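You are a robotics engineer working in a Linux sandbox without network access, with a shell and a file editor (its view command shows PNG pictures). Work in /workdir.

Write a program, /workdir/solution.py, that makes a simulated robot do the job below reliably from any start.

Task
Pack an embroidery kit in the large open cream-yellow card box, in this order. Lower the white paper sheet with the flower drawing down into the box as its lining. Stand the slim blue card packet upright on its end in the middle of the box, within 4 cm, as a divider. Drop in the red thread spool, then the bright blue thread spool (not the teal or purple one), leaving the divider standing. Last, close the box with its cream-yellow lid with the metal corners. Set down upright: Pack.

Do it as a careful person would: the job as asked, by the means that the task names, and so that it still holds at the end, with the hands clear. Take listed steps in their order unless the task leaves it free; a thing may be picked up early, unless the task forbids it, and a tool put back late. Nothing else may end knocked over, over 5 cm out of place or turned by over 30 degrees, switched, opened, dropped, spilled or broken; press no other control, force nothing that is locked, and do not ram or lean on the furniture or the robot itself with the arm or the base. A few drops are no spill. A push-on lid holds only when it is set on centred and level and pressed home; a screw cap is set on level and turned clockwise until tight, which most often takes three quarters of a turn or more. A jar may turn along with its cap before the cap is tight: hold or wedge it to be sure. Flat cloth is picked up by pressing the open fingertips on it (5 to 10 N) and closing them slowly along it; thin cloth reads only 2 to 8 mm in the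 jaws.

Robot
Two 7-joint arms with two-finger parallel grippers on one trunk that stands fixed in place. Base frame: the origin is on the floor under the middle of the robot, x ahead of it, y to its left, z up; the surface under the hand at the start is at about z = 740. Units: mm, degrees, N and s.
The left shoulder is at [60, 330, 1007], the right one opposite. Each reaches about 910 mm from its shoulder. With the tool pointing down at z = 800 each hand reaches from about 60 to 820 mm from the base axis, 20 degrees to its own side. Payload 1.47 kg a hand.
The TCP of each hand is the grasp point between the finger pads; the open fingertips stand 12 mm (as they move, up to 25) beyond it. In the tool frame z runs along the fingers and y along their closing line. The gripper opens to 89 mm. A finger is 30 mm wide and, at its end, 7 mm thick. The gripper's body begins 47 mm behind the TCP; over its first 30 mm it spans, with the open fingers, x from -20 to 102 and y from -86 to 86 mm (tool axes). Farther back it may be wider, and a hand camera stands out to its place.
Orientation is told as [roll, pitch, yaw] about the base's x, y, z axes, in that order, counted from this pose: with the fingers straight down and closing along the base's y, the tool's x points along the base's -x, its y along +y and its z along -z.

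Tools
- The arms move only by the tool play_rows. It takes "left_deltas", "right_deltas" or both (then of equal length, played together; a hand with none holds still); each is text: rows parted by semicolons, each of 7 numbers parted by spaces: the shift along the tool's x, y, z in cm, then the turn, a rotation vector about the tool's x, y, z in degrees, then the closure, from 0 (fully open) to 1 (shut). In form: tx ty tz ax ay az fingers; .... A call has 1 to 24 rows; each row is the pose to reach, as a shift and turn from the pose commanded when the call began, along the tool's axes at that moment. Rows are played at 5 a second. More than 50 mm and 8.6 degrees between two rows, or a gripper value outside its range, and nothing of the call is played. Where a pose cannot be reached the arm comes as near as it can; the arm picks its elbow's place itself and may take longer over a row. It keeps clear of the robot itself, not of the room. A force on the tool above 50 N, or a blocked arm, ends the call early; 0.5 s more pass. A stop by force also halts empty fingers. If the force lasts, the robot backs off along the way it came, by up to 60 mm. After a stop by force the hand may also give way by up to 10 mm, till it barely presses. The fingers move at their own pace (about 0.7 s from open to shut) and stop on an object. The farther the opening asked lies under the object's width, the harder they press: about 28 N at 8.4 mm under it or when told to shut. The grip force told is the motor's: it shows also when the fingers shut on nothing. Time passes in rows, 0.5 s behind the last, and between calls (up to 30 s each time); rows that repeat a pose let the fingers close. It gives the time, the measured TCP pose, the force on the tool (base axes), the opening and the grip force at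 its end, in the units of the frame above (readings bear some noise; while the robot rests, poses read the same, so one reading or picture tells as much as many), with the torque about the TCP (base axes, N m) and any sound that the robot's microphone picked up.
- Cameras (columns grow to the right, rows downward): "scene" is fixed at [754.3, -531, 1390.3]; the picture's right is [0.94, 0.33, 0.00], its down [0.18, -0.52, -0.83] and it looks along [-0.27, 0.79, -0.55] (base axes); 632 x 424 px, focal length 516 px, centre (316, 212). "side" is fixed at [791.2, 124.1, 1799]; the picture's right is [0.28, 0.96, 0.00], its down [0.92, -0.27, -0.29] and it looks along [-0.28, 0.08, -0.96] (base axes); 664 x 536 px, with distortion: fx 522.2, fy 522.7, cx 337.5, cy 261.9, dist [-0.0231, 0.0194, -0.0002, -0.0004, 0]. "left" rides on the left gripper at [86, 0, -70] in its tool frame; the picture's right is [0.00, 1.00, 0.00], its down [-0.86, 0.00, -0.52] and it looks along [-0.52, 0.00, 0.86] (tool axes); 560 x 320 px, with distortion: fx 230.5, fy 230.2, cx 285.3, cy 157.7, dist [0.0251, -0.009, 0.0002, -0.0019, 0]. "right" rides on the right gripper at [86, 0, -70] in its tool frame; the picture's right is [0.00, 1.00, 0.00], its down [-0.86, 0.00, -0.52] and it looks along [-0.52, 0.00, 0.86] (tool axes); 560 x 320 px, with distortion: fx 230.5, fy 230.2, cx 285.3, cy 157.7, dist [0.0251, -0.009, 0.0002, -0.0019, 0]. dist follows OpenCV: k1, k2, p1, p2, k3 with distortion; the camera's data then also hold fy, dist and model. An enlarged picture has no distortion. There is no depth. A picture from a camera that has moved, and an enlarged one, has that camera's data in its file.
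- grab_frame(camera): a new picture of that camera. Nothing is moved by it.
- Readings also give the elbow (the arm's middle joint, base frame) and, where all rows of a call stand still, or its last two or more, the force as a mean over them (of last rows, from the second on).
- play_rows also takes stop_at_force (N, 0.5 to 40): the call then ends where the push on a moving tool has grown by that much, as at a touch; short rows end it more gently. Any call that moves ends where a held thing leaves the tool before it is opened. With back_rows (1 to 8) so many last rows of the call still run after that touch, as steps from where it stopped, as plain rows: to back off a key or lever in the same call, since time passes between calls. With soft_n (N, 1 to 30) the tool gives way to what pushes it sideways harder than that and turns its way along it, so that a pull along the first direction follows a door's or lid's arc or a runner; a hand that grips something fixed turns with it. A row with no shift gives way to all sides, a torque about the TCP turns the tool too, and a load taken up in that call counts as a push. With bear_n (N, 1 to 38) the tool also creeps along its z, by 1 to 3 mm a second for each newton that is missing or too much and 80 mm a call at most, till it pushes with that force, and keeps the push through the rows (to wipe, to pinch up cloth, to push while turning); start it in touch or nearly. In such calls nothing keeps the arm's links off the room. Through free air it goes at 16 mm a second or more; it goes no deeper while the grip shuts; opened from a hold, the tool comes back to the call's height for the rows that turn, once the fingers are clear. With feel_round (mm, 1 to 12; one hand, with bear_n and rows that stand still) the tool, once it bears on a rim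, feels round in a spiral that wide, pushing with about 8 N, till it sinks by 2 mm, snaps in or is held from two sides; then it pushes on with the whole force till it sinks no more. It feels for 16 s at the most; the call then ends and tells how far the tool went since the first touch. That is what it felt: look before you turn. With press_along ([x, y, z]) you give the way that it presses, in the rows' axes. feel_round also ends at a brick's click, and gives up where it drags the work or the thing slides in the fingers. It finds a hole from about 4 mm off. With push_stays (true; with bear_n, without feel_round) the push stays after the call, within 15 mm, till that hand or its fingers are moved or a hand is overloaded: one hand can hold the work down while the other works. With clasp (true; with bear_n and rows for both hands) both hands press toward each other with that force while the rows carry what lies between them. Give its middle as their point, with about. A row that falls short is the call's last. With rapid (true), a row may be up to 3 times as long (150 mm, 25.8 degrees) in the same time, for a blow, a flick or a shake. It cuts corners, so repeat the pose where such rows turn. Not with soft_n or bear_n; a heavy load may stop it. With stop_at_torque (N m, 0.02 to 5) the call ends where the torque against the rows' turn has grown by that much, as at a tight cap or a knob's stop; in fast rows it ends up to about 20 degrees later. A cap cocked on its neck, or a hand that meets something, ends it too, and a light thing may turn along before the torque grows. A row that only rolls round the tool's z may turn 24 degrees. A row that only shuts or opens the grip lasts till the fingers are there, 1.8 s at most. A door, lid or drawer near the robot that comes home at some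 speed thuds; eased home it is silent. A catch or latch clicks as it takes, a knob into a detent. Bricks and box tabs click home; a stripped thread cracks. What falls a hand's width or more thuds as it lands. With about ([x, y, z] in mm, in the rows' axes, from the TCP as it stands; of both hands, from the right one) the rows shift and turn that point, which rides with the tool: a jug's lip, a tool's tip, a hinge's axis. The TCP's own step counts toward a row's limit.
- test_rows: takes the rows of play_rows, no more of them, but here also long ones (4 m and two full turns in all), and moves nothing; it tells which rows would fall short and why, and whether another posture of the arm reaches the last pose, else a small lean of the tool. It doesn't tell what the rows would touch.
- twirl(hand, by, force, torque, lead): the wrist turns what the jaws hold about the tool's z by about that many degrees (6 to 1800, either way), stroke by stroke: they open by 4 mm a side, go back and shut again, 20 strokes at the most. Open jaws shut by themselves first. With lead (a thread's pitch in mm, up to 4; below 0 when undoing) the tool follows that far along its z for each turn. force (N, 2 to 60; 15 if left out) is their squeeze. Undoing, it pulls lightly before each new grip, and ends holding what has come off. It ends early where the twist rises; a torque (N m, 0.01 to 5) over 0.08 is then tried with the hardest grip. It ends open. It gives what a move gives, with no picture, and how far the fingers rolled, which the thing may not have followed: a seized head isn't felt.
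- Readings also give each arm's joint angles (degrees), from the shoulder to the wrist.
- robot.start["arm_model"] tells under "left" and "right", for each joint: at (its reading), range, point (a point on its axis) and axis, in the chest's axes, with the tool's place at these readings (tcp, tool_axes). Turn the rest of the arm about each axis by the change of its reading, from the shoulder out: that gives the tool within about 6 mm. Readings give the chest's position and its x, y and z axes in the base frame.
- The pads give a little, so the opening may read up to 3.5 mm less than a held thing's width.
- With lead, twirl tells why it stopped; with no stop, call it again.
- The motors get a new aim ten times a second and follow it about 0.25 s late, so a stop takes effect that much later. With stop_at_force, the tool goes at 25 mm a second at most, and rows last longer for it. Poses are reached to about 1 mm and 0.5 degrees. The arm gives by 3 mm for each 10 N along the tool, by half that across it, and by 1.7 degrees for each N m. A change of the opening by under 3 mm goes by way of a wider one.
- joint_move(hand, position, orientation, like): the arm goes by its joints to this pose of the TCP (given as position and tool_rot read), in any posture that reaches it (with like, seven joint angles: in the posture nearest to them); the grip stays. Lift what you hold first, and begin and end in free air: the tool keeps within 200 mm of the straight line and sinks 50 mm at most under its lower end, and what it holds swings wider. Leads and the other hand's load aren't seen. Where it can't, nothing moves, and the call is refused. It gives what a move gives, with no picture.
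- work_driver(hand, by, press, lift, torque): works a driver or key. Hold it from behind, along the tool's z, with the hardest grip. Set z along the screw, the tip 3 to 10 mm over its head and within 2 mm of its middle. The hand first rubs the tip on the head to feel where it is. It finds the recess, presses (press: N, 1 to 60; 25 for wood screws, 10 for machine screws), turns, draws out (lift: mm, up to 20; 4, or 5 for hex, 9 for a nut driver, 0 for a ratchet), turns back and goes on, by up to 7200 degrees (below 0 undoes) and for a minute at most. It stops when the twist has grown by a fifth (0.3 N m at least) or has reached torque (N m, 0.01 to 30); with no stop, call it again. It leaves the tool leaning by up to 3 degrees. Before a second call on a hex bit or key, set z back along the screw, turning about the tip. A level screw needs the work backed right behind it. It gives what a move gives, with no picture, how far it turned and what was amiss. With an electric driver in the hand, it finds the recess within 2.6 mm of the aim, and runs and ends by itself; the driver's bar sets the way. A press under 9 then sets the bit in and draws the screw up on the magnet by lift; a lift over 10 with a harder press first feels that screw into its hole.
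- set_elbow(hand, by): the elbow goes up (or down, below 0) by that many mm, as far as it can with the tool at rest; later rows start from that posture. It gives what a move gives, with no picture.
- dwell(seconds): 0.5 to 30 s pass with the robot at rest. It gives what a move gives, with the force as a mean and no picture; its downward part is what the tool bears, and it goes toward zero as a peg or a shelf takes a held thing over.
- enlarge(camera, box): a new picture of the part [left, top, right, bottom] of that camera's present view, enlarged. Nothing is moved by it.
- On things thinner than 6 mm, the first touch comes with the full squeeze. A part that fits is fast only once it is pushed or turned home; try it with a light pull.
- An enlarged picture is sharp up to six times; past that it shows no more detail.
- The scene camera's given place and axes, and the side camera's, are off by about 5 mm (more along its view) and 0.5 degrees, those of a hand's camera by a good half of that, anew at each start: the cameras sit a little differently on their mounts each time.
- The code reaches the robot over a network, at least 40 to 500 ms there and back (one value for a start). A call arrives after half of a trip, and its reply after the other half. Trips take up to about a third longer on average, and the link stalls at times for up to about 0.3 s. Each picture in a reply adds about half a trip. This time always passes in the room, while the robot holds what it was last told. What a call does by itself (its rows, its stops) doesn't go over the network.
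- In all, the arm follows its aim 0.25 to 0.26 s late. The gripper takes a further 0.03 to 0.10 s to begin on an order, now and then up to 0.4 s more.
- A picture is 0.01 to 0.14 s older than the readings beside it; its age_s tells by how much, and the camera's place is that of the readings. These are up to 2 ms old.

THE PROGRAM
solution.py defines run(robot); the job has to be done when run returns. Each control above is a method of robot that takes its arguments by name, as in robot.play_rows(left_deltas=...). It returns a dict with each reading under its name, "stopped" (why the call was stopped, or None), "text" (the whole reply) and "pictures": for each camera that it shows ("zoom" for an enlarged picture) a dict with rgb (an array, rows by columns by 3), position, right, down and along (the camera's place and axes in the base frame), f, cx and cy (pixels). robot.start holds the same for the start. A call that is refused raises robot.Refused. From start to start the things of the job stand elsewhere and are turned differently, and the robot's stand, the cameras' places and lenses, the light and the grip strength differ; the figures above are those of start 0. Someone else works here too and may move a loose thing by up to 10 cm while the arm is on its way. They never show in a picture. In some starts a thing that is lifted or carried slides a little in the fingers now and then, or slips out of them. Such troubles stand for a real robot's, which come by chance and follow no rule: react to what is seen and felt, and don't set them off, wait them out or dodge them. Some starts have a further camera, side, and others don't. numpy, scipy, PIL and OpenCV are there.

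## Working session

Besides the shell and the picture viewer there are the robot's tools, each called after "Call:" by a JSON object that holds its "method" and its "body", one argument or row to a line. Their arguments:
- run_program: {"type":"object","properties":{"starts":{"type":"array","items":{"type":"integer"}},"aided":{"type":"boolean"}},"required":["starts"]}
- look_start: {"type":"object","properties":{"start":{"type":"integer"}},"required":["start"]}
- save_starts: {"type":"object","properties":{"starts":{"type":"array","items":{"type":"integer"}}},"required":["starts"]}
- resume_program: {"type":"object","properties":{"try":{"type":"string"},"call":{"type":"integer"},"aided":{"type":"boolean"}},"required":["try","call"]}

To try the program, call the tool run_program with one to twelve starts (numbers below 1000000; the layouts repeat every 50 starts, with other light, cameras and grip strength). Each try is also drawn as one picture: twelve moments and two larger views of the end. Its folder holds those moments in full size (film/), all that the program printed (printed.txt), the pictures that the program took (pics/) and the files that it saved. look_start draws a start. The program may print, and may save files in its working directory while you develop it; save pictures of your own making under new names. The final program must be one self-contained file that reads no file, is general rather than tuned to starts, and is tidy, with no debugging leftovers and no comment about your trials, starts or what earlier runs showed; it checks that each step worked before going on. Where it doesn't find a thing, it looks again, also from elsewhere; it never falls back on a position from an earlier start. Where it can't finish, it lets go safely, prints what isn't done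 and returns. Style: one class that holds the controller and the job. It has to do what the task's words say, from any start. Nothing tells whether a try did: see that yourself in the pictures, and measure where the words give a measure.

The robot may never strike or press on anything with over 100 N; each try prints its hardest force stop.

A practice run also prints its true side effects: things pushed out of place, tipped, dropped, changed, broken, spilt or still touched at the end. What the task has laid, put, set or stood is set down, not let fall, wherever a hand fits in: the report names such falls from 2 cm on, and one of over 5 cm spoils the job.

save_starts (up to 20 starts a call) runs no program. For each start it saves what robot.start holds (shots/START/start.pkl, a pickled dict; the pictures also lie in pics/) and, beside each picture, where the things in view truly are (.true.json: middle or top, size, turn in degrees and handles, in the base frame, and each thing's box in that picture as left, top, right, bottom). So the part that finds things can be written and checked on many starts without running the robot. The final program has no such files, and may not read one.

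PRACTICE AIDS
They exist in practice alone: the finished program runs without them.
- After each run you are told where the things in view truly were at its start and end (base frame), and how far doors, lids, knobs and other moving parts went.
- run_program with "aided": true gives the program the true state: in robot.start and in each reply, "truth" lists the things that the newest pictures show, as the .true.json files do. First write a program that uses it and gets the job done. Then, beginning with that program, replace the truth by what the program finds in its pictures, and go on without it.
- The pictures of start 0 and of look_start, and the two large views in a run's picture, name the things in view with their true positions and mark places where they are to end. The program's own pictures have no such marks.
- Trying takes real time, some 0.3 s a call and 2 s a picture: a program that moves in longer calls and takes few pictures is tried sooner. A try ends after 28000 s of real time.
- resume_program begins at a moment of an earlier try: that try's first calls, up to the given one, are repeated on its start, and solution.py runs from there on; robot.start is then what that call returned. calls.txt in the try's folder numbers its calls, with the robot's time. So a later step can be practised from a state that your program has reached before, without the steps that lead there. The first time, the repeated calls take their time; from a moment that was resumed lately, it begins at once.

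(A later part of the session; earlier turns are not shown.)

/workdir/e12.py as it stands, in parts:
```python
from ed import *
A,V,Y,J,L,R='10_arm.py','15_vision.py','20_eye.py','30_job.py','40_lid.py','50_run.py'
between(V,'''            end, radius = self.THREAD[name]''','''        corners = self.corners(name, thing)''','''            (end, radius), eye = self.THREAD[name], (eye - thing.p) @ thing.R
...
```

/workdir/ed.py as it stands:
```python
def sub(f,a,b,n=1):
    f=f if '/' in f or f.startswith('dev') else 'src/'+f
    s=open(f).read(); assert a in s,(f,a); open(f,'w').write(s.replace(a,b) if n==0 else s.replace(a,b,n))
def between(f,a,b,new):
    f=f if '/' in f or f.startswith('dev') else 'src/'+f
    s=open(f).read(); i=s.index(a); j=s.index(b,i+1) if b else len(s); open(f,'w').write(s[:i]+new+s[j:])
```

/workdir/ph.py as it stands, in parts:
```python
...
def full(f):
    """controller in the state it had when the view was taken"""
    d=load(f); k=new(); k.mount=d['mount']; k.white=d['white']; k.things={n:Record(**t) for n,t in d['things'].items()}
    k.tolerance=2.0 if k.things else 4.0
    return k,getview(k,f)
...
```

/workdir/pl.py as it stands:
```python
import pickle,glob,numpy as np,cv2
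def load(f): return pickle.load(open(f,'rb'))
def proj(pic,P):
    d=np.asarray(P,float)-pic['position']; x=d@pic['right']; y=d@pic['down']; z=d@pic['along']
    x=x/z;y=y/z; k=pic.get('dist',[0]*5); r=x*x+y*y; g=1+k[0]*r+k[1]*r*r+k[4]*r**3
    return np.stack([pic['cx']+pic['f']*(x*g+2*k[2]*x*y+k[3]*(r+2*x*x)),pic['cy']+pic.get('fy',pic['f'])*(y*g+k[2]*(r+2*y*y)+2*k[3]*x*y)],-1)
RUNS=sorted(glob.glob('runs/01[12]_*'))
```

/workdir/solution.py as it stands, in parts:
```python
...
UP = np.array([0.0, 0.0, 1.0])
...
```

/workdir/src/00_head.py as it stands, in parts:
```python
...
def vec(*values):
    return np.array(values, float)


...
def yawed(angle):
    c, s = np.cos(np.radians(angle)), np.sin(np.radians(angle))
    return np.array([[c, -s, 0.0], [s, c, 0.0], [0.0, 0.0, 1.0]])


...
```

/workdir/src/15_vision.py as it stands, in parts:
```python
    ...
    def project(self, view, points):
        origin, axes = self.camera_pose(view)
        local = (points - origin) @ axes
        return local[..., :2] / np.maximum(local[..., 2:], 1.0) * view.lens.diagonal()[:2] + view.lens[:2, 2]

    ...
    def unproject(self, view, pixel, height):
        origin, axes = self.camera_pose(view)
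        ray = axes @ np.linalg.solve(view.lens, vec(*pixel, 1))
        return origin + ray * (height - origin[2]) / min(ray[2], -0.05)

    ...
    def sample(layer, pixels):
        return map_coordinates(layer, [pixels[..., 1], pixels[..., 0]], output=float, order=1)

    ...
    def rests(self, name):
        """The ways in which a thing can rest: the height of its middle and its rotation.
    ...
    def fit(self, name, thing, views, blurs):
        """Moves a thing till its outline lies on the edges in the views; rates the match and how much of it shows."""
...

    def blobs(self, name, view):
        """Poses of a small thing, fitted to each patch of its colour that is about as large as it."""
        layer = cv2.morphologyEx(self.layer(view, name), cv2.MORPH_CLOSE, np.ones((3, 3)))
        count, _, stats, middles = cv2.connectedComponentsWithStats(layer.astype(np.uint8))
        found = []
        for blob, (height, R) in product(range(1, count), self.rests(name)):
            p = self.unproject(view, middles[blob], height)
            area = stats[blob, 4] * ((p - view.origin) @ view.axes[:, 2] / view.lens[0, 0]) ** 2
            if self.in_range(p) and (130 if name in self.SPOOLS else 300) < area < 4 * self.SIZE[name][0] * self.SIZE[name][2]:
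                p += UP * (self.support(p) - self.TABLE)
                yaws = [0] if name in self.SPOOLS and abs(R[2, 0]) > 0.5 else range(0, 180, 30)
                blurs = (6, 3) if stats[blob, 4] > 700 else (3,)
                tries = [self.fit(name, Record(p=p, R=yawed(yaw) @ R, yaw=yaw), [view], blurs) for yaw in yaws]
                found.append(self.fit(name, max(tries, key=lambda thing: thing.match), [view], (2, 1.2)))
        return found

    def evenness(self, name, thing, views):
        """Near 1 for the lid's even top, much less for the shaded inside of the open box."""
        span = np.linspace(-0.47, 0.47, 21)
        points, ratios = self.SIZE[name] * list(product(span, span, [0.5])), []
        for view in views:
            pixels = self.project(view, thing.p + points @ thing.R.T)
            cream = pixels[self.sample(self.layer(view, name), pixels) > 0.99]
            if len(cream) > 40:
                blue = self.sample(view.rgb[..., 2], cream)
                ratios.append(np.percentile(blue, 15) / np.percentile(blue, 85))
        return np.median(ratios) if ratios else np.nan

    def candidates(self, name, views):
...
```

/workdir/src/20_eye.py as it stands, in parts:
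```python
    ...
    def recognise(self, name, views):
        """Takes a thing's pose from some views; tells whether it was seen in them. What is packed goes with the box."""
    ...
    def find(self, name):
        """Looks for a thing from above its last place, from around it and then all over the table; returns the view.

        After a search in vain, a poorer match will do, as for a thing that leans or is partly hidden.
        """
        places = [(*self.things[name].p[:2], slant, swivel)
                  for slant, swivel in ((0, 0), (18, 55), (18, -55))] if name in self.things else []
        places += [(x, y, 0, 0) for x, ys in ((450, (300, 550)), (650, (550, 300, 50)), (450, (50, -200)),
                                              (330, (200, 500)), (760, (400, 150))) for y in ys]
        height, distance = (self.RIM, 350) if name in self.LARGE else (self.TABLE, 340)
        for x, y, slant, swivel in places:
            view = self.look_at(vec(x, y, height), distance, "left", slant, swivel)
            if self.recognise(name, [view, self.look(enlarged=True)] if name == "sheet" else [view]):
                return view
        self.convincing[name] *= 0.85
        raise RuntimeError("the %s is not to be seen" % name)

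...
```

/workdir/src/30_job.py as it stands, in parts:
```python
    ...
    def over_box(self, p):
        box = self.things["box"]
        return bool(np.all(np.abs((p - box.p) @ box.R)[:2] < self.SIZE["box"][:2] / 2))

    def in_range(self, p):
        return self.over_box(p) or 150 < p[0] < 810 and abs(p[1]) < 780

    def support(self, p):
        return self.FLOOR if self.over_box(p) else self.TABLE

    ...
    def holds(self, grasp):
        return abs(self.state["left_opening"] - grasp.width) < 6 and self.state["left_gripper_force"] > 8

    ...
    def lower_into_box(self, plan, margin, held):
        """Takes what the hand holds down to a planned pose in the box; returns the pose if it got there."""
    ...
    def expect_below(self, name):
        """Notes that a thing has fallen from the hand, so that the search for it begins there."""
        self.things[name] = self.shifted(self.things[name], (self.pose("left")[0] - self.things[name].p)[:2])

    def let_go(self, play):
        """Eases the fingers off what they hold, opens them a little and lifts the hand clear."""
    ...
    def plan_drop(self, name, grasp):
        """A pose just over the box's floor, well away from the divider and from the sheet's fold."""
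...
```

```bash
cd /workdir && cat src/30_job.py
```

```text
    # ------------------------------------------------------------------ taking and placing

    def box_point(self, x, y, height):
        box = self.things["box"]
        return vec(box.p[0], box.p[1], height) + box.R @ vec(x, y, 0)

    def over_box(self, p):
        box = self.things["box"]
        return bool(np.all(np.abs((p - box.p) @ box.R)[:2] < self.SIZE["box"][:2] / 2))

    def in_range(self, p):
        return self.over_box(p) or 150 < p[0] < 810 and abs(p[1]) < 780

    def support(self, p):
        return self.FLOOR if self.over_box(p) else self.TABLE

    def drag(self, name):
        """Draws a thing that the fingers cannot get round into the open, with the shut fingertips on top of it."""
        thing, hand = self.things[name], self.hand_points(0)
        prisms, corners = self.prisms((name,), self.over_box(thing.p)), self.corners(name, thing)
        ways = [yawed(angle)[:, 0] * length for angle, length in product(range(0, 360, 20), (30, 55, 80))]
        way = max(ways, key=lambda way: (self.clearance(corners + way, prisms)
                                         - np.linalg.norm(thing.p + way - self.spare_place) / 10))
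        spot = thing.p + UP * self.extent(name, UP) / 2 + unit(way) * self.extent(name, unit(way)) / 8
        options = []
        for heading, pitch in product(range(0, 360, 15), range(-30, 41, 10)):
            R = self.tool(heading, pitch)
            lowest_edge = R @ vec(-15 * np.sign(pitch), 0, self.fingertip(0))
            swept = np.vstack([hand, hand + way @ R])
            options.append(Record(p=spot - lowest_edge, R=R, gap=0, points=swept, cost=abs(pitch)))
        push = self.choose(options, prisms, "get at the " + name)
        self.travel(vec(*push.p[:2], self.TRAVEL), push.R, gap=0)
        touched = not self.descend(push.p + UP * 8, push.R, margin=4)
        if touched or self.go(push.p - UP * 8, push.R, step=2, stop_at_force=2):
            p, R = self.pose("left")
            self.play({"left": [(p + way * k, R, 0) for k in np.linspace(-0.15, 1, 22).clip(0)]},
                      bear_n=4, press_along=[float(value) for value in -UP @ R])
        self.rise(step=20)
        self.find("box")
        self.find(name)

    def hover(self, name, plan):
        """Brings the hand over a planned pose and looks again, till the thing in question has stayed put."""
        for leeway in range(9, 25, 2):
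            try:
                chosen, before = plan(), self.things[name]
            except RuntimeError:
                if self.carrying:
                    raise
                self.drag(name)
                continue
            above = vec(*chosen.p[:2], self.headroom() if self.carrying else max(chosen.p[2] + 100, 882))
            if self.travel(above, chosen.R, gap=chosen.gap, step=25 if self.carrying else 40):
                return None
            if not self.recognise(name, [self.look()]):
                self.find(name)
                if self.displacement(name, before) < leeway:
                    self.travel(above, chosen.R, step=25)
            if self.displacement(name, before) < leeway:
                turn = yawed(wrapped(self.things[name].yaw - before.yaw, 180))
                chosen.p, chosen.R = self.things[name].p + turn @ (chosen.p - before.p), turn @ chosen.R
                return chosen
        raise RuntimeError("the %s does not stay in one place" % name)

    def descend(self, p, R, margin=6.0, lead=0.0):
        """Goes down to a pose from above it, shifted by lead, or to a touch; tells whether it came near enough."""
        above = vec(*p[:2], min(self.pose("left")[0][2], self.RIM + 90)) + lead
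        if not self.go(above, self.within_reach("left", above, R), step=20):
            self.go(p, R, step=5, stop_at_force=6)
        arrived = np.linalg.norm(self.pose("left")[0] - p) < margin
        if not arrived:
            self.shunned.append((p, R))
        return arrived

    def grasps(self, name, pitches):
        """The ways to take a thing by two of its sides, the narrow way round being the cheaper."""
        thing, options = self.things[name], []
        lowest = self.FLOOR + 6 if self.over_box(thing.p) else self.TABLE + 2.5
        for turn, pitch, play in product((0, 90, 180, 270), pitches, (36, 26, 16)):
            R = self.tool(thing.yaw + turn, pitch)
            width = self.extent(name, R[:, 1])
            height = max(lowest + self.depth(R, width - 4), thing.p[2] + self.extent(name, UP) / 2 - 17)
            if width < 60:
                gap = min(width + play, self.OPEN)
                options.append(Record(p=vec(*(thing.p - 10 * R[:, 2])[:2], height), R=R, pitch=pitch, width=width,
                                      gap=gap, points=self.hand_points(gap), cost=(36 - play) / 5 + 12 * (width > 40)))
        return options

    def holds(self, grasp):
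        return abs(self.state["left_opening"] - grasp.width) < 6 and self.state["left_gripper_force"] > 8

    def pick(self, name, plan):
        """Grasps and lifts a thing; returns the grasp if it is in the hand."""
        grasp = self.hover(name, plan)
        if grasp and self.descend(grasp.p, grasp.R):
            self.grip(grasp.width - 7, rows=6)
            self.grip(0)
            self.carrying = name
            if self.holds(grasp) and not self.rise(step=20) and self.holds(grasp):
                return grasp
        return None

    def lower_into_box(self, plan, margin, held):
        """Takes what the hand holds down to a planned pose in the box; returns the pose if it got there."""
        for _ in range(4):
            place = self.hover("box", plan)
            if not held():
                return None
            if place and self.descend(place.p, place.R, margin, getattr(place, "lead", 0.0)):
                return place
            self.rise(step=20)
        raise RuntimeError("something is in the way of the %s" % self.carrying)

    def expect_below(self, name):
        """Notes that a thing has fallen from the hand, so that the search for it begins there."""
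        self.things[name] = self.shifted(self.things[name], (self.pose("left")[0] - self.things[name].p)[:2])

    def let_go(self, play):
        """Eases the fingers off what they hold, opens them a little and lifts the hand clear."""
        width = self.state["left_opening"]
        if self.carrying and width > 6:
            self.grip(width - 5)
            self.grip(min(width + 8, self.OPEN), rows=5)
            self.grip(min(width + play, self.OPEN))
        elif self.carrying:
            self.expect_below(self.carrying)
            self.grip(play)
        self.carrying = None
        self.rise(step=20)

    # ------------------------------------------------------------------ the sheet

    def plan_pinch(self):
        """A pose with one fingertip on the sheet's margin and the other on the table beyond a short edge.

        Later attempts take a wider margin.
        """
        sheet, margin, options = self.things["sheet"], min(43 + 4 * self.attempts["sheet"], 63), []
        gap = margin + 19
        points = self.hand_points(gap)
        for end, side, skew, shift in product((90, 270), (1, -1), (-8, 0, 8), range(-24, 25, 8)):
            outward = sheet.yaw + end
            offset = vec(self.SIZE["sheet"][1] / 2 - margin + gap / 2, shift, self.fingertip(gap) + 1)
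            options.append(Record(p=sheet.p + yawed(outward) @ offset, R=self.tool(outward + skew - 90 * side),
                                  gap=gap, side=side, points=points, cost=(shift / 5) ** 2 + (skew / 3) ** 2))
        return self.choose(options, self.prisms(), "pinch the sheet")

    def pinch(self, grasp):
        """Presses the fingertips down and gathers the sheet's margin between them; tells whether they hold it."""
        if not (self.descend(grasp.p + UP * 7, grasp.R)
                and self.go(grasp.p - UP * 13, grasp.R, step=3, stop_at_force=3)):
            return False
        p, R = self.pose("left")
        self.play({"left": [(p, R, grasp.gap)] * 2}, bear_n=8)
        p, R = self.pose("left")
        self.play({"left": [(p + UP * (self.fingertip(gap) - self.fingertip(grasp.gap)), R, gap)
                            for gap in [*np.linspace(grasp.gap, 0, int(grasp.gap / 3.5))[1:], 0]]}, bear_n=8)
        self.slipped = False
        self.go(self.pose("left")[0] + UP * 20, step=4)
        return self.state["left_opening"] > 0.5 and not self.slipped

    def plan_lining(self, grasp):
        """The pose in which the held sheet lies in the middle of the box's floor.

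        The hand comes down to it at a slant, so that the sheet trails and spreads out.
        """
        box, sheet, points, options = self.things["box"], self.things["sheet"], self.hand_points(self.LINING_GAP), []
        heading = azimuth(grasp.R[:, 0])
        hold = (sheet.p - grasp.p) @ yawed(heading) * vec(1, 1, 0)
        for turn, pitch in product(range(0, 360, 15), (0, 7, 14, 21)):
            R = self.tool(box.yaw + turn, pitch)
            cost = (wrapped(turn + sheet.yaw - heading, 180) / 10) ** 2 + (pitch / 7) ** 2
            for x, y in product(range(-30, 31, 15), range(-30, 31, 10)):
                p = self.box_point(x, y, self.FLOOR + 12 + self.depth(R, 0)) - yawed(box.yaw + turn) @ hold
                options.append(Record(p=p, R=R, gap=None, points=points, lead=65 * grasp.side * R[:, 1],
                                      cost=cost + (x / 14) ** 2 + (y / 24) ** 2))
        return self.choose(options, self.prisms(hollow=True), "lower the sheet into the box")

    def lay_sheet(self):
        self.slipped = False
        grasp = self.hover("sheet", self.plan_pinch)
        if grasp and self.pinch(grasp):
            self.carrying, self.overhang = "sheet", grasp.side
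            self.rise(step=20)
            place = not self.slipped and self.lower_into_box(
                lambda: self.plan_lining(grasp), 15, lambda: not self.slipped)
            if place:
                box, across = self.things["box"], place.R[:, 1]
                self.fold = ((place.p - box.p) @ across * across @ box.R)[:2]
            self.carrying = None
        if self.slipped:
            self.expect_below("sheet")
        self.grip(self.LINING_GAP, rows=10)
        self.rise(self.RIM - 55, step=5)
        self.rise(step=20)

    def lined(self, view):
        """Whether a good part of the sheet shows on the floor of the box."""
        floor = np.array([self.box_point(x, y, self.FLOOR) for x in range(-100, 101, 5) for y in range(-135, 136, 5)])
        pixels = self.project(view, floor)
        bright = self.sample(view.rgb.min(axis=2) * view.free, pixels) > 100
        paper = bright & (self.sample(self.layer(view, "box"), pixels) < 0.1)
        return 25 * paper.sum() > 0.35 * np.prod(self.SIZE["sheet"][:2])

    # ------------------------------------------------------------------ the packet

    def upright(self):
        return abs(self.things["packet"].R[2, 2]) > 0.9

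    def plan_standing(self, grasp, in_box):
        """A pose 12 mm above the one in which the held packet rests in the box's middle, or on a spare place.

        A packet that stays lying is turned so that its top is easy to get at.
        """
        box, options = self.things["box"], []
        points = np.vstack([self.hand_points(grasp.width + 30), grasp.corners])
        off_fold = -unit(self.fold) * np.clip(68 - np.linalg.norm(self.fold), 0, 14)
        feet = [self.box_point(*off_fold, self.FLOOR)] if in_box else [
            self.spare_place + vec(x, y, 0) for x, y in product((0, -50, 50), repeat=2)]
        handy = yawed(azimuth(self.spare_place - self.shoulder["left"]) + 150)[:, 0]
        for foot, turn in product(feet, range(0, 360, 10)):
            R = self.tool(box.yaw + turn, grasp.final)
            cost = ((wrapped(turn, 90 if grasp.width > 40 else 180) / 30) ** 2 if in_box
                    else np.linalg.norm(foot - feet[0]) / 50 - 12 * (R @ grasp.top) @ handy)
            p = foot - yawed(box.yaw + turn) @ grasp.hold + UP * 12
            options.append(Record(p=p, R=R, gap=0, points=points, cost=cost))
        return self.choose(options, self.prisms(("packet",), in_box), "set the packet down")

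    def packet_grasp(self, grasp, shift, top):
        """A grasp moved along the packet, with the pitch and the hold that bring the given side to the top."""
        packet, p = self.things["packet"], grasp.p + shift
        final = grasp.pitch if top[2] > 0.5 else grasp.pitch - 90 * np.sign(grasp.pitch)
        foot = packet.p - top * self.extent("packet", top) / 2
        return Record(**{**vars(grasp), "p": p}, final=final, hold=self.tool(0, final) @ ((foot - p) @ grasp.R),
                      corners=(self.corners("packet", packet) - p) @ grasp.R, top=self.packet_top @ grasp.R)

    def plan_packet(self):
        """A grasp at the packet's top; if it lies, a slanted one, from which a quarter turn stands it up.

        Where there is no room for that, any grasp will do that gets it into the open.
        """
        packet, upright, options, costs = self.things["packet"], self.upright(), [], {}
        for grasp in self.grasps("packet", (0, 5, 10, 15, 20, -10) if upright else (-35, -25, -15, 50, 60, 70)):
            top = UP if upright else -np.sign(grasp.pitch) * unit(grasp.R[:, 0] * vec(1, 1, 0))
            if not upright and top @ self.packet_top < 0.5:
                continue
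            grasp = self.packet_grasp(grasp, top * 35 * (not upright), top)
            if grasp.pitch not in costs:
                try:
                    costs[grasp.pitch] = self.plan_standing(grasp, upright).cost
                except RuntimeError:
                    costs[grasp.pitch] = np.inf
            grasp.cost += costs[grasp.pitch] + ((abs(grasp.final) - 45 * (not upright)) / 12) ** 2
            options.append(grasp)
        for grasp, shift in product([] if upright else self.grasps("packet", range(-20, 31, 10)), range(-36, 37, 18)):
            options.append(self.packet_grasp(grasp, packet.R[:, 2] * shift, UP))
            options[-1].cost += 70 + (grasp.pitch / 15) ** 2 + (shift / 20) ** 2
        return self.choose(options, self.prisms(("packet",), self.over_box(packet.p)), "grasp the packet")

    def stand_packet(self):
        grasp, place = self.pick("packet", self.plan_packet), None
        if grasp and self.upright():
            place = self.lower_into_box(lambda: self.plan_standing(grasp, True), 15, lambda: self.holds(grasp))
        elif grasp:
            place = self.plan_standing(grasp, False)
            self.travel(vec(*place.p[:2], self.TRAVEL), place.R, step=25)
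            self.descend(place.p, place.R)
        if place and self.holds(grasp):
            self.go(place.p - UP * 30, place.R, step=1.5, stop_at_force=3)
            packet = self.things["packet"]
            self.things["packet"] = Record(
                p=place.p + place.R @ grasp.corners.mean(axis=0) - UP * 12, R=place.R @ grasp.R.T @ packet.R,
                yaw=packet.yaw + azimuth(place.R[:, 1]) - azimuth(grasp.R[:, 1]))
        self.let_go(30)

    # ------------------------------------------------------------------ the spools

    def plan_spool(self, name):
        options = self.grasps(name, (0, 10, 20, -10, 30))
        for grasp in options:
            grasp.cost += ((grasp.pitch - 8) / 10) ** 2
        return self.choose(options, self.prisms((name,), self.over_box(self.things[name].p)), "grasp the " + name)

    def plan_drop(self, name, grasp):
        """A pose just over the box's floor, well away from the divider and from the sheet's fold."""
        box, options = self.things["box"], []
        points = np.vstack([self.hand_points(grasp.width + 12), list(product((-30, 0, 30), (-15, 15), (0, 28)))])
        places = []
        for x, y in product((-60, -30, 0, 30, 60), (-95, -80, -65, 65, 80, 95)):
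            on_fold = abs((vec(x, y) - self.fold) @ unit(self.fold)) < 55
            places.append((self.box_point(x, y, self.FLOOR + grasp.p[2] - self.TABLE + 3 + 22 * on_fold),
                           (x / 60) ** 2 + ((abs(y) - 85) / 20) ** 2 + 10 * on_fold))
        for turn, pitch in product(range(0, 360, 15), (0, 15, 30)):
            R = self.tool(box.yaw + turn, pitch)
            options += [Record(p=p + UP * (0.3 * pitch + fall), R=R, gap=0, points=points,
                               cost=cost + (pitch / 15) ** 2 + (fall / 10) ** 2)
                        for (p, cost), fall in product(places, (0, 15, 30))]
        return self.choose(options, self.prisms((name,), hollow=True), "put the %s into the box" % name)

    def drop_spool(self, name):
        grasp = self.pick(name, lambda: self.plan_spool(name))
        if grasp:
            self.lower_into_box(lambda: self.plan_drop(name, grasp), 20, lambda: self.holds(grasp))
        self.let_go(12)
```

```bash
cd /workdir && cat src/40_lid.py src/50_run.py; cat t10.py; cat x18.py; cat ed.py; cat ph.py
```

```text
    # ------------------------------------------------------------------ the lid
    # The pose of the clasped lid is the middle of its skirt's lower edge, and its rotation.

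    def clasp_poses(self, plan, gap):
        """Both hands' poses in the lid's frame, the left one on the side with the plan's azimuth."""
        poses = {}
        for hand, outward in zip(self.HANDS, (plan.side, plan.side + 180)):
            R = turned(yawed(plan.side) @ vec(-plan.lean, 0, 0)) @ self.tool(outward + 180, plan.pitch)
            touch = (yawed(outward) @ vec(self.SIZE["lid"][plan.side // 90 % 2] / 2 + gap, 0, 16)
                     + yawed(plan.side) @ vec(0, plan.offset, 0))
            poses[hand] = (touch - R @ vec(15, 0, self.fingertip(self.CLASP_GAP)), R)
        return poses

    @staticmethod
    def riding(poses, p, R):
        return {hand: (p + R @ q, R @ Q) for hand, (q, Q) in poses.items()}

    def lid_base(self):
        lid = self.things["lid"]
        return lid.p - lid.R[:, 2] * self.SIZE["lid"][2] / 2, lid.R

    def plan_clasp(self):
        lid, box = self.things["lid"], self.things["box"]
        start, end = self.lid_base()[0], self.box_point(0, 0, self.RIM + 30)
        points, prisms = self.hand_points(self.CLASP_GAP), self.prisms(("lid",))
        nearest = wrapped(box.yaw - lid.yaw, 180)
        options = []
        turns = [turn for turn in (nearest - 180, nearest, nearest + 180) if abs(turn) < 125]
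        for side, (offset, lean), pitch, turn in product(
                (0, 90, 180, 270), ((-25, 0), (0, 0), (25, 0), (30, 5), (40, 9), (55, 10)), (15, 22, 30), turns):
            plan = Record(side=side, offset=offset, lean=lean, pitch=pitch, turn=turn)
            poses = self.clasp_poses(plan, 0)
            way = [(start, lid.R)] + [(vec(*(start + (end - start) * k)[:2], end[2]), yawed(lid.yaw + turn * k))
                                      for k in np.linspace(0, 1, 4)]
            stations = [self.riding(poses, *pose) for pose in way]
            strain = sum(max(self.strain(hand, *station[hand]) for station in stations) for hand in self.HANDS)
            room = min(self.clearance(p + points @ R.T, prisms)
                       for p, R in self.riding(self.clasp_poses(plan, 8), start, lid.R).values())
            plan.cost = strain + (offset / 35) ** 2 + (lean / 10) ** 2 + ((pitch - 22) / 8) ** 2 + lack(room, 8, 2)
            options.append(plan)
        return min(options, key=lambda option: option.cost)

    def hands_beside_lid(self, plan, gap, height, **options):
        p, R = self.lid_base()
        goals = self.riding(self.clasp_poses(plan, gap), p + UP * height, R)
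        return self.move({hand: (q, self.within_reach(hand, q, Q)) for hand, (q, Q) in goals.items()},
                         gap=self.CLASP_GAP, **options)

    def across(self):
        return unit(self.pose("left")[0] - self.pose("right")[0])

    def squeeze(self):
        return (self.force("left") - self.force("right")) @ self.across() / 2

    def hand_marks(self):
        return np.vstack([p + 60 * np.vstack([R.T, -R.T]) for p, R in map(self.pose, self.HANDS)])

    def clasped_lid(self):
        """The lid's pose, from where the hands that clasp it are now."""
        marks = self.hand_marks()
        middle, held = marks.mean(axis=0), self.clasp.marks.mean(axis=0)
        R = Rotation.align_vectors(marks - middle, self.clasp.marks - held)[0].as_matrix()
        return middle - R @ held, R

    def take_lid(self, view, wary):
        """Measures the box and the lid with both cameras and clasps the lid by its skirt; tells whether that worked.

        When wary, it goes on only if a second look shows both where they were.
        """
        views = {"lid": [view], "box": [self.find("box")]}
        self.park("left")
        self.tolerance = 4.0
        later = {"box": [self.look_at(self.box_point(0, 0, self.RIM), 330, "right")]}
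        self.park("right")
        plan = self.plan_clasp()
        self.hands_beside_lid(plan, 25, 150)
        later["lid"] = [self.look(hand) for hand in self.HANDS]
        for name in self.LARGE:
            views[name] += [view for view in later[name] if self.confirms(name, view)]
        if wary and min(map(len, views.values())) == 1:
            return False
        self.things["box"], self.things["lid"] = self.calibrate(
            self.sightings + [(name, self.things[name], views[name]) for name in self.LARGE])[-2:]
        self.hands_beside_lid(plan, 14, 45)
        if self.hands_beside_lid(plan, 9, 0, step=5, stop_at_force=8):
            return False
        self.hands_beside_lid(plan, 4, 0, step=5)
        self.play({hand: [(*self.pose(hand), self.CLASP_GAP)] * 8 for hand in self.HANDS},
                  bear_n=self.SQUEEZE, clasp=True)
        p, R = self.lid_base()
        p += self.across() * ((self.pose("left")[0] + self.pose("right")[0]) / 2 - p).dot(self.across())
        self.clasp = Record(marks=(self.hand_marks() - p) @ R, yaw=self.things["lid"].yaw + plan.turn, home=(p, R))
        return self.squeeze() > self.SQUEEZE / 2

    def clasp_rows(self, hand, pivot, shift, swing, parts):
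        """A hand's rows for carrying the lid, giving way to the twist on its wrist so that both fingertips bear."""
        p, R = self.pose(hand)
        relief = yawed(1.3 * self.state[hand + "_moment"][2])
        return [(p + relief @ (pivot - p) + shift * k, turned(swing * k) @ relief @ R, self.CLASP_GAP) for k in parts]

    def carry(self, p, R, step=10.0, rows=6, turn=1.5, **options):
        """Takes the clasped lid straight to a pose, so many rows at a time; tells whether it got there freely."""
        for _ in range(40):
            p0, R0 = self.clasped_lid()
            swing = Rotation.from_matrix(R @ R0.T).as_rotvec(degrees=True)
            count = int(np.ceil(max(np.linalg.norm(p - p0) / step, np.linalg.norm(swing) / turn, 1)))
            parts = np.linspace(0, 1, count + 1)[1:rows + 1]
            stopped = self.play({hand: self.clasp_rows(hand, p0, p - p0, swing, parts) for hand in self.HANDS},
                                p0, bear_n=self.SQUEEZE, clasp=True, **options)
            if stopped or self.squeeze() < self.SQUEEZE / 3 or (self.force("left") + self.force("right"))[2] > 5:
                return False
            if count <= rows:
                return np.linalg.norm(self.clasped_lid()[0] - p) < 8
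        return False

    def nest(self, side, play):
        """Hooks a corner of the lid over the box, draws the box into it and lowers it; tells whether it is home."""
        level = yawed(self.clasp.yaw + wrapped(self.things["box"].yaw - self.clasp.yaw, 180))
        rim, half = self.box_point(0, 0, self.RIM), self.SIZE["lid"] / 2
        x, y = (level[:, axis] * np.sign(level[:, axis] @ vec(-1, side, 0)) for axis in (0, 1))
        tilted = turned(np.degrees(np.cross(UP, 9 * (x / half[0] + y / half[1])))) @ level
        hooked, drawn = rim + (x + y) * play, rim - (x + y) * (play - 2)
        if (self.carry(hooked + UP * 24, tilted, step=5, turn=1)
                and self.carry(hooked + UP * 4, tilted, step=2.5, rows=2)
                and self.carry(drawn + UP * 4, tilted, step=2.5)
                and self.carry(drawn - UP * 13, level, step=2, rows=2, turn=0.6)
                and self.carry(drawn - UP * 23, level, step=2.5, rows=2)):
            self.carry(drawn - UP * 36, level, step=1.5, rows=10, stop_at_force=8)
        return self.clasped_lid()[0][2] < self.RIM - 25

    def release_lid(self):
        """Parts the hands and takes them up and away."""
        if self.clasp:
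            goals = {hand: (self.pose(hand)[0] + self.across() * side * 14, self.pose(hand)[1])
                     for hand, side in zip(self.HANDS, (1, -1))}
            for _ in range(3):
                if not self.move(goals, step=4):
                    break
        self.clasp = None
        for hand in self.HANDS:
            self.rise(hand=hand, step=25)
        self.park("right")

    def lift_lid(self):
        p, R = self.clasped_lid()
        return self.carry(vec(p[0], p[1], max(p[2], self.RIM + 30)), R, step=6)

    def return_lid(self):
        p, R = self.clasp.home
        if (self.lift_lid() and self.carry(vec(p[0], p[1], self.RIM + 30), R)
                and self.carry(p + UP * 12, R, step=3, rows=3)):
            self.carry(p - UP * 6, R, step=1.5, rows=12, stop_at_force=6)

    def put_lid_on(self, view, wary):
        """Tries to seat the lid; if it will not go on, puts it back."""
        self.seated = False
        if self.take_lid(view, wary):
            for side, play in ((-1, 9), (1, 15)):
                if self.lift_lid() and self.carry(self.box_point(0, 0, self.RIM + 30), yawed(self.clasp.yaw)):
                    self.seated = self.nest(side, play)
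                if self.seated or self.squeeze() < self.SQUEEZE / 3:
                    break
            else:
                self.return_lid()
        if self.seated:
            self.things["lid"] = Record(**{**vars(self.things["box"]), "p": self.box_point(0, 0, self.RIM - 13)})
        self.release_lid()

    def close_box(self):
        for attempt in range(5):
            view = self.find("lid")
            offset = self.things["lid"].p - self.box_point(0, 0, self.RIM - 13)
            if np.linalg.norm(offset[:2]) < 30 and (self.seated or abs(offset[2]) < 4):
                self.done.add("lid")
                return
            self.put_lid_on(view, wary=attempt == 0)
        raise RuntimeError("the lid does not go on")

    # ------------------------------------------------------------------ the job

    def in_place(self, name):
        thing = self.things[name]
        if name == "packet":
            return self.upright() and np.linalg.norm((thing.p - self.things["box"].p)[:2]) < 30
        return self.over_box(thing.p)

    def inspect(self):
        """Looks into the box and notes which of the things handled so far are packed as they should be."""
        inside = self.find("box")
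        for name in self.attempts:
            if name == "sheet" and ("packet" in self.done or self.lined(inside)):
                self.done.add(name)
                continue
            self.done.discard(name)
            expected = self.things[name].p
            view = inside if self.recognise(name, [inside]) else self.find(name)
            if name == "packet" and not (self.in_place(name) and np.linalg.norm(self.things[name].p - expected) < 20):
                self.study_packet(view)
            if self.in_place(name):
                self.done.add(name)

    def pending(self):
        return [name for name in self.CONTENTS + ("lid",) if name not in self.done]

    def pack(self):
        """Does the steps that are still to do, in their order, and looks at the outcome of each."""
        if self.spare_place is None:
            self.survey()
        elif self.pending() != ["lid"]:
            self.inspect()
        while self.pending() != ["lid"]:
            name = self.pending()[0]
            self.attempts[name] = self.attempts.get(name, 0) + 1
            if self.attempts[name] > 14:
                raise RuntimeError("the %s does not get into the box as it should" % name)
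            if name == "sheet":
                self.lay_sheet()
            elif name == "packet":
                self.stand_packet()
            else:
                self.drop_spool(name)
            self.inspect()
        self.close_box()

    def clear_hands(self):
        """Sets down whatever is held, and takes the hands up."""
        if self.clasp and not self.seated:
            self.return_lid()
        elif self.carrying:
            self.travel(vec(*self.spare_place[:2], self.headroom()), self.tool(0), step=25)
            self.descend(self.spare_place + UP * 20, self.tool(0))
            self.let_go(50)
        self.release_lid()

    def work(self):
        """Packs the box; after a setback, clears the hands and takes the job up again in another way."""
        troubles = (RuntimeError, ValueError, self.robot.Refused)
        for _ in range(4):
            try:
                self.pack()
                break
            except troubles as trouble:
                print("Setback: %s." % trouble)
                self.shunned += [self.chosen] if self.chosen else []
                with suppress(*troubles):
                    self.clear_hands()
        with suppress(*troubles):
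            self.park("left")
        if self.pending():
            print("Not done: %s." % ", ".join(self.pending()))
        else:
            print("The kit is packed and the box is closed.")


def run(robot):
    KitPacker(robot).work()
from ph import *
from multiprocessing import Pool
def ground(k,v,p):
    ring=np.array([vec(*p[:2],k.TABLE)+yawed(a)[:,0]*60 for a in range(0,360,15)]); px=k.project(v,ring); grey=v.rgb.max(axis=2)
    g=k.sample(grey,px)[k.sample(v.free,px)>0.99]
    return (np.percentile(g,60)/np.percentile(grey,80)) if len(g) else np.nan
def job(f):
    k,v=full(f); d=load(f); out=[]; k.things.setdefault('box',Record(**d['truth']['box']))
    if d['pic']['f']>300: return out
    for name in k.SPOOLS+('packet',):
        if name not in d['truth'] or d['carrying']==name: continue
        T=d['truth'][name]
        for t in k.candidates(name,[v]):
            e=np.linalg.norm((t.p-T['p'])[:2])
            if t.shown>=0.8 and t.match>0.48 and not 25<e<70: out.append((f[5:-10],name,e<25,t.match,ground(k,v,t.p),t.p))
    return out
F=sorted(glob.glob('runs/058_*/v*.pkl'))[::3]+sorted(glob.glob('runs/053_*/v*.pkl'))[::1]
R=sum(Pool(2).map(job,F,8),[])
g=sorted([x for x in R if x[2] and x[3]>0.6],key=lambda x:x[4]); b=sorted([x for x in R if not x[2]],key=lambda x:-x[4])
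print(len(g),len(b))
for x in g[:8]+b[:14]: print(x[0],x[1],x[2],'%.2f %.2f'%x[3:5],x[5])
print(np.round([x[4] for x in b],2).tolist())

class Fault(Dev):
    dropped=()
    def pick(s,name,plan):
        g=super().pick(name,plan)
        if g and name in s.SPOOLS and name not in s.dropped:
            s.dropped+=(name,); rng=np.random.default_rng(int(s.truth['box'].p.sum()+s.truth['packet'].p.sum())+SEED+len(s.dropped))
            p,R=s.pose('left'); q=p+(s.box_point(0,0,990)-p)*rng.uniform(*RANGE); R=turned(rng.uniform(-7,7,3))@yawed(rng.uniform(-40,40))@R
            s.travel(q,R); s.grip(50); s.grip(0); s.call('dwell',seconds=1)
            t=s.truth[name]; b=s.truth['box']; print(name,'landed',t.p,np.round((t.p-b.p)@b.R),'tilt',t.tilt,end='; '); s.note('DROPPED'); return None
        return g
    def close_box(s):
        s.done.add('lid'); print('end',*[np.round(s.truth[n].p-s.truth['box'].p) for n in s.CONTENTS],'tilt',s.truth['packet'].tilt,list(s.attempts.values()))
SEED=0; RANGE=(0.0,1.1)
def run(robot):
    d=Fault(robot)
    try: d.work()
    except Exception as e:
        d.note(traceback.format_exc()); print('CRASH',repr(e))
def sub(f,a,b,n=1):
    f=f if '/' in f or f.startswith('dev') else 'src/'+f
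    s=open(f).read(); assert a in s,(f,a); open(f,'w').write(s.replace(a,b) if n==0 else s.replace(a,b,n))
def between(f,a,b,new):
    f=f if '/' in f or f.startswith('dev') else 'src/'+f
    s=open(f).read(); i=s.index(a); j=s.index(b,i+1) if b else len(s); open(f,'w').write(s[:i]+new+s[j:])
import glob,pickle,time,sys,numpy as np,cv2
exec(''.join(open(f).read() for f in sorted(glob.glob('/workdir/src/*.py'))),globals())
from pl import load
np.set_printoptions(precision=1,suppress=True,linewidth=200)
ST=load('/workdir/shots/0/start.pkl')
def new(): return KitPacker(Record(start=ST))
def getview(k,f):
    d=load(f); k.carrying=d.get("carrying", "x" if "_box_" in f else None)
    d=load(f); k.state.update(d['state']); v=k.view(d['cam'],d['pic']); v.truth={n:Record(**t) for n,t in d['truth'].items()}; v.tag=f.split('_start')[-1][:-4]; v.state=d['state']; return v
def files(r,pat): return sorted(glob.glob(r+'/v*_'+pat+'*.pkl'))
RUNS=sorted(glob.glob('runs/01[12]_*'))
def err(t,T,per=180): return np.r_[t.p-T.p,wrapped(t.yaw-T.yaw,per)]
def draw(k,v,things=(),size=(480,274),masks=('box','packet','red spool','blue spool','sheet')):
    im=(v.rgb*(0.5+0.5*v.free[...,None]))[:,:,::-1].astype(np.uint8).copy()
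    for n,c in zip(('box','packet','red spool','blue spool','sheet'),((0,200,0),(255,255,0),(255,0,255),(0,255,255),(0,0,255))):
        if n in masks:
            m=k.layer(v,n)>0.5; im[m]=(im[m]*0.4+np.array(c)*0.6).astype(np.uint8)
    for n,t in things:
        for u in k.project(v,t.p+k.outline(v,n,t)[0]@t.R.T): cv2.circle(im,tuple(np.round(u).astype(int)),1,(0,0,255),-1)
    im=cv2.resize(im,size,interpolation=cv2.INTER_AREA); cv2.putText(im,v.tag,(3,12),0,0.4,(0,0,255),1); return im
def mont(ims,n):
    while len(ims)%n: ims.append(ims[0]*0)
    cv2.imwrite('/workdir/m.png',np.vstack([np.hstack(ims[i:i+n]) for i in range(0,len(ims),n)]))
def full(f):
    """controller in the state it had when the view was taken"""
    d=load(f); k=new(); k.mount=d['mount']; k.white=d['white']; k.things={n:Record(**t) for n,t in d['things'].items()}
    k.tolerance=2.0 if k.things else 4.0
    return k,getview(k,f)
def vf(r,n): return glob.glob('runs/%s/v%02d_*.pkl'%(r,n))[0]
```

```bash
cd /workdir && cat > t10.py <<'EOF'
from ph import *
from multiprocessing import Pool
def ground(k,v,p):
    out=[]
    grey=v.rgb.max(axis=2)
    for r in (45,60):
        ring=np.array([vec(*p[:2],k.TABLE)+yawed(a)[:,0]*r for a in range(0,360,15)]); px=k.project(v,ring)
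        g=k.sample(grey,px)[k.sample(v.free,px)>0.99]
        out+=[(np.percentile(g,q)/np.percentile(grey,80)) if len(g) else np.nan for q in (30,45,60)]
    return out
def job(f):
    k,v=full(f); d=load(f); out=[]; k.things.setdefault('box',Record(**d['truth']['box']))
    if d['pic']['f']>300: return out
    for name in k.SPOOLS:
        if name not in d['truth'] or d['carrying']==name: continue
        T=d['truth'][name]
        for t in k.candidates(name,[v]):
            e=np.linalg.norm((t.p-T['p'])[:2])
            if t.shown>=0.8 and t.match>0.48 and not 25<e<70: out.append((f[5:-10],name,e<25,t.match,ground(k,v,t.p),t.p,k.over_box(t.p)))
    return out
F=sorted(glob.glob('runs/058_*/v*.pkl'))[::3]+sorted(glob.glob('runs/053_*/v*.pkl'))[::1]
R=sum(Pool(2).map(job,F,8),[])
pickle.dump(R,open('t10.pkl','wb'))
g=[x for x in R if x[2] and x[3]>0.6]; b=sorted([x for x in R if not x[2]],key=lambda x:-x[3])
print(len(g),len(b))
print('true min outside box',np.round(np.nanmin([x[4] for x in g if not x[6]],axis=0),2).tolist(),'in box',np.round(np.nanmin([x[4] for x in g if x[6]],axis=0),2).tolist())
for x in b[:25]: print(x[0],x[1],'%.2f'%x[3],np.round(x[4],2).tolist(),x[5])
EOF
time python t10.py
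```

```text
523 17
true min outside box [0.63, 0.7, 0.75, 0.7, 0.77, 0.83] in box [0.57, 0.7, 0.71, 0.53, 0.59, 0.76]
053_start117/v09_ blue spool 0.66 [0.22, 0.44, 1.0, 0.44, 0.68, 1.0] [248.9 666.2 755. ]
053_start86/v13_ blue spool 0.60 [0.26, 0.35, 0.4, 0.32, 0.39, 0.4] [187.1 609.6 755. ]
058_start120/v19_ blue spool 0.60 [0.23, 0.3, 0.36, 0.34, 0.37, 0.37] [195.8 665.7 755. ]
053_start87/v17_ red spool 0.59 [0.3, 0.32, 0.32, 0.31, 0.33, 0.33] [160.3 703.2 755. ]
053_start86/v16_ blue spool 0.59 [0.26, 0.33, 0.4, 0.37, 0.4, 0.41] [188.1 664.7 755. ]
058_start120/v13_ blue spool 0.59 [0.22, 0.3, 0.35, 0.32, 0.36, 0.37] [192.7 607.3 755. ]
053_start88/v16_ blue spool 0.59 [0.25, 0.34, 0.41, 0.38, 0.42, 0.43] [187.2 664.7 755. ]
058_start127/v13_ blue spool 0.55 [0.26, 0.32, 0.4, 0.32, 0.36, 0.41] [191.5 552.6 755. ]
058_start120/v16_ red spool 0.55 [0.34, 0.55, 0.95, 0.52, 0.91, 0.94] [284.7 549.7 755. ]
053_start87/v14_ red spool 0.54 [0.31, 0.32, 0.33, 0.3, 0.34, 0.34] [157.8 644.  755. ]
053_start118/v16_ red spool 0.54 [0.36, 0.37, 0.38, 0.37, 0.37, 0.39] [200.7 714.8 755. ]
058_start128/v27_ red spool 0.53 [0.35, 0.35, 0.37, 0.35, 0.37, 0.38] [149.4 666.1 755. ]
053_start88/v13_ blue spool 0.53 [0.29, 0.36, 0.42, 0.34, 0.4, 0.42] [188.5 607.3 755. ]
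053_start114/v16_ red spool 0.52 [0.34, 0.35, 0.36, 0.35, 0.35, 0.37] [203.9 665.2 755. ]
053_start117/v15_ red spool 0.49 [0.34, 0.35, 0.36, 0.35, 0.36, 0.38] [200.  666.7 755. ]
053_start85/v09_ red spool 0.49 [0.38, 0.6, 1.01, 0.38, 0.48, 1.01] [193.8 567.6 755. ]
053_start112/v15_ red spool 0.48 [0.38, 0.38, 0.41, 0.38, 0.4, 0.42] [201.5 666.4 755. ]
real	2m0.844s
user	3m30.213s
sys	0m7.250s
```

```bash
cd /workdir && rm -rf src_v5 && cp -r src src_v5 && cat > e13.py <<'EOF'
from ed import *
between('15_vision.py','    def blobs(self, name, view):','    def evenness(','''    def on_dark_ground(self, thing, view):
        """Whether the surroundings of a find are much darker than the table, as on the shelves beside it."""
        ring = self.project(view, np.array([thing.p + 45 * yawed(angle)[:, 0] for angle in range(0, 360, 15)]))
        brightness = view.rgb.max(axis=2)
        dark = self.sample(brightness, ring) < 0.47 * np.percentile(brightness, 80)
        return np.mean(dark * self.sample(view.free, ring)) > 0.35

    def blobs(self, name, view):
        """Poses of a small thing, fitted to each patch of its colour that is about as large as it."""
        layer = cv2.morphologyEx(self.layer(view, name), cv2.MORPH_CLOSE, np.ones((3, 3)))
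        count, _, stats, middles = cv2.connectedComponentsWithStats(layer.astype(np.uint8))
        spool, found = name in self.SPOOLS, []
        for blob, (height, R) in product(range(1, count), self.rests(name)):
            p = self.unproject(view, middles[blob], height)
            area = stats[blob, 4] * ((p - view.origin) @ view.axes[:, 2] / view.lens[0, 0]) ** 2
            if self.in_range(p) and (130 if spool else 300) < area < 4 * self.SIZE[name][0] * self.SIZE[name][2]:
                p += UP * (self.support(p) - self.TABLE)
                yaws = [0] if spool and abs(R[2, 0]) > 0.5 else range(0, 180, 30)
                blurs = (6, 3) if stats[blob, 4] > 700 else (3,)
                tries = [self.fit(name, Record(p=p, R=yawed(yaw) @ R, yaw=yaw), [view], blurs) for yaw in yaws]
                found.append(self.fit(name, max(tries, key=lambda thing: thing.match), [view], (2, 1.2)))
                found[-1].match -= 0.12 * (spool and self.on_dark_ground(found[-1], view))
        return found

''')
sub('20_eye.py','''        places = [(*self.things[name].p[:2], slant, swivel)
                  for slant, swivel in ((0, 0), (18, 55), (18, -55))] if name in self.things else []
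''','''        sights = [(0, 0), *product((18, 30), (55, -55))] if name in self.things else []
        places = [(*self.things[name].p[:2], slant, swivel) for slant, swivel in sights]
''')
sub('30_job.py','''        if grasp:
            self.lower_into_box(lambda: self.plan_drop(name, grasp), 20, lambda: self.holds(grasp))
        self.let_go(12)
''','''        place = grasp and self.lower_into_box(lambda: self.plan_drop(name, grasp), 20, lambda: self.holds(grasp))
        if place and self.holds(grasp):
            self.expect_below(name)
            self.done.add(name)
        self.let_go(12)
''')
sub('30_job.py','''"""Notes that a thing has fallen from the hand, so that the search for it begins there."""''','''"""Notes that a thing leaves the hand here, so that the search for it begins below."""''')
sub('50_run.py','''            self.done.discard(name)
            expected = self.things[name].p
            view = inside if self.recognise(name, [inside]) else self.find(name)
''','''            expected = self.things[name].p
            seen = self.recognise(name, [inside])
            if not seen and name in self.SPOOLS and name in self.done:
                continue
            self.done.discard(name)
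            view = inside if seen else self.find(name)
''')
sub('50_run.py','''        """Looks into the box and notes which of the things handled so far are packed as they should be."""''','''        """Looks into the box and notes which of the things handled so far are packed as they should be.

        A spool that was seen or let go down in the box may be hidden there; it counts unless it shows elsewhere.
        """''')
EOF
python e13.py && awk 'length>120{print FILENAME": "FNR}' src/*.py; cat dev_log.py; cat src/*.py dev_log.py x18.py > solution.py && python -c "import solution"
```

```text
import sys, pickle, time, traceback
NAMES={'cream storage box':'box','cream storage box lid':'lid','pattern sheet':'sheet','bead pack':'packet'}
class Dev(KitPacker):
    def __init__(s,robot):
        super().__init__(robot); s.log=open('log.txt','w'); s.n=0; s.truth={}; s.raw={}; s.calls=0; s.cur=None; s.tag=''
        s.read(robot.start)
    def note(s,*a):
        with np.printoptions(precision=1,suppress=True,linewidth=200):
            print('%6.1f #%d'%(s.state['t'],s.calls),*[round(float(v),2) if isinstance(v,(float,np.floating)) else v for v in a],file=s.log,flush=True)
    def read(s,rep):
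        tr=rep.get('truth')
        if not tr: return
        sp=[]
        for t in (tr['things'] if isinstance(tr,dict) else tr):
            if 'top' in t: continue
            if t['name']=='thread spool':
                if t['centre'][0]<860 and abs(t['size'][2]-56)<1.5 and abs(t['size'][0]-30)<1.5: sp.append(t)
            elif t['name'] in NAMES: s.put(NAMES[t['name']],t)
        if len(sp)==2:
            for n,t in zip(s.SPOOLS,sp): s.put(n,t)
        elif len(sp)==1 and 'red spool' in s.truth:
            n=min(s.SPOOLS,key=lambda n:np.linalg.norm(s.truth[n].p-sp[0]['centre']))
            if s.cur in s.SPOOLS and np.linalg.norm(s.truth[n].p-sp[0]['centre'])>8: n=s.cur
            s.put(n,sp[0])
    def put(s,n,t):
        p=np.array(t['centre'],float)
        if n=='sheet':
            c=np.array(t['corners']); e=c[0]-c[3]+c[1]-c[2]; yaw=azimuth(e); p=np.r_[c.mean(0)[:2],c[:,2].min()]; tilt=t['top_z']-p[2]
        elif n in s.SPOOLS: yaw=24; tilt=t['tilt']
        else: yaw=t['yaw']; tilt=t['tilt']
        old=s.truth.get(n)
        if old is None or np.linalg.norm(old.p-p)>2.5 or abs(wrapped(old.yaw-yaw))>2.5 or abs(old.tilt-tilt)>(2.5 if n!='lid' else 0.5): s.note('   TRUE',n,p,yaw,'tilt',tilt)
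        s.truth[n]=Record(p=p,yaw=yaw,R=yawed(yaw),tilt=tilt); s.raw[n]=t
    def call(s,control,**a):
        rep=super().call(control,**a); s.calls+=1; s.read(rep)
        if control=='set_elbow': s.note('ELBOW',np.round(rep['left_joint angles']).astype(int),rep['left_elbow'])
        if rep.get('stopped'): s.note('  stop',rep['stopped'][:70],s.pose('left')[0],s.force('left'),'open',s.state['left_opening'])
        for line in rep.get('text','').split('\n'):
            if any(w in line.lower() for w in ('sound','heard','short','thud')): s.note('  text',line[:160])
        return rep
    def choose(s,o,pr,what):
        t=time.process_time(); b=super().choose(o,pr,what)
        if what!='set the packet down' or s.carrying:
            l,h=s.lean_and_heading(b.R); s.note(' plan',what,b.p,'head',round(h),'lean',round(np.linalg.norm(l)),'gap',b.gap,'cost',b.cost,'room',b.room,'cpu',time.process_time()-t)
        return b
    def view(s,cam,pic):
        s.n+=1; v=super().view(cam,pic); v.n=s.n
        pickle.dump(dict(pic=pic,cam=cam,truth={k:vars(x) for k,x in s.truth.items()},things={k:vars(x) for k,x in s.things.items()},mount=s.mount,white=s.white,carrying=s.carrying,state={k:x for k,x in s.state.items() if k not in('pictures','arm_model','truth','text')}),open('v%02d_x_%s.pkl'%(s.n,cam),'wb'))
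        return v
    def err(s,n,t):
        T=s.truth.get(n); return np.r_[t.p-T.p,wrapped(t.yaw-T.yaw,90 if n=='sheet' else 180)] if T else ''
    def recognise(s,n,views):
        t0=time.process_time(); ok=super().recognise(n,views); t=s.things.get(n)
        if ok: s.note('see',n,[v.n for v in views],t.p,round(t.yaw),'m',getattr(t,'match',0),'s',getattr(t,'shown',0),'err',s.err(n,t),'cpu',time.process_time()-t0)
        else: s.note('MISS',n,[v.n for v in views])
        return ok
    def calibrate(s,S):
        r=super().calibrate(S); s.note('calib',*[s.err(x[0],t) for x,t in zip(S,r)][-2:],*s.mount.values()); return r
    def study_packet(s,v):
        super().study_packet(v); n='packet'; t=s.things[n]; s.note('see',n,'[cross]',t.p,round(t.yaw),'m',t.match,'s',t.shown,'err',s.err(n,t),'top',s.packet_top)
    def redness(s,v):
        r=super().redness(v); s.note('  redness',v.n,r); return r
    def drag(s,n):
        s.note('drag',n); super().drag(n)
    def lined(s,v):
        r=super().lined(v); s.note('lined',r); return r
    def pinch(s,g):
        r=super().pinch(g); s.note('pinch',g.gap,r,s.state['left_opening']); return r
    def plan_clasp(s):
        r=super().plan_clasp(); s.note(r); return r
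    def play(s,rows,pivot=None,**o):
        r=super().play(rows,pivot,**o)
        if pivot is not None: s.note('carry',s.clasped_lid()[0],'sq',s.squeeze(),s.force('left')+s.force('right'),'d',np.linalg.norm(s.pose('left')[0]-s.pose('right')[0]),*[np.round(100*np.array(s.state[h+'_moment'])).astype(int) for h in s.HANDS],s.state['left_opening'],s.state['right_opening'])
        return r
    def nest(s,*a):
        r=super().nest(*a); s.note('nest',a,r); return r
    def drop_spool(s,n):
        s.cur=n; super().drop_spool(n)
    def inspect(s):
        super().inspect(); s.note('DONE',sorted(s.done),np.round(s.state['left_joint angles']).astype(int))
    def clear_hands(s):
        s.note('SETBACK',' < '.join(f.name for f in traceback.extract_tb(sys.exc_info()[2])[::-1]),sys.exc_info()[1]); super().clear_hands()
def run(robot):
    d=Dev(robot)
    try: d.work()
    except Exception as e:
        d.note(traceback.format_exc()); print('CRASH',repr(e))
    print('end t',d.state['t'],'calls',d.calls)
```

```bash
cd /workdir && sed -i 's/self.sample(view.free, ring)) > 0.35/self.sample(view.free, ring)) > 0.3/' src/15_vision.py && cat src/*.py dev_log.py x18.py > solution.py && python -c "import solution"
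```

```text
(no output)
```

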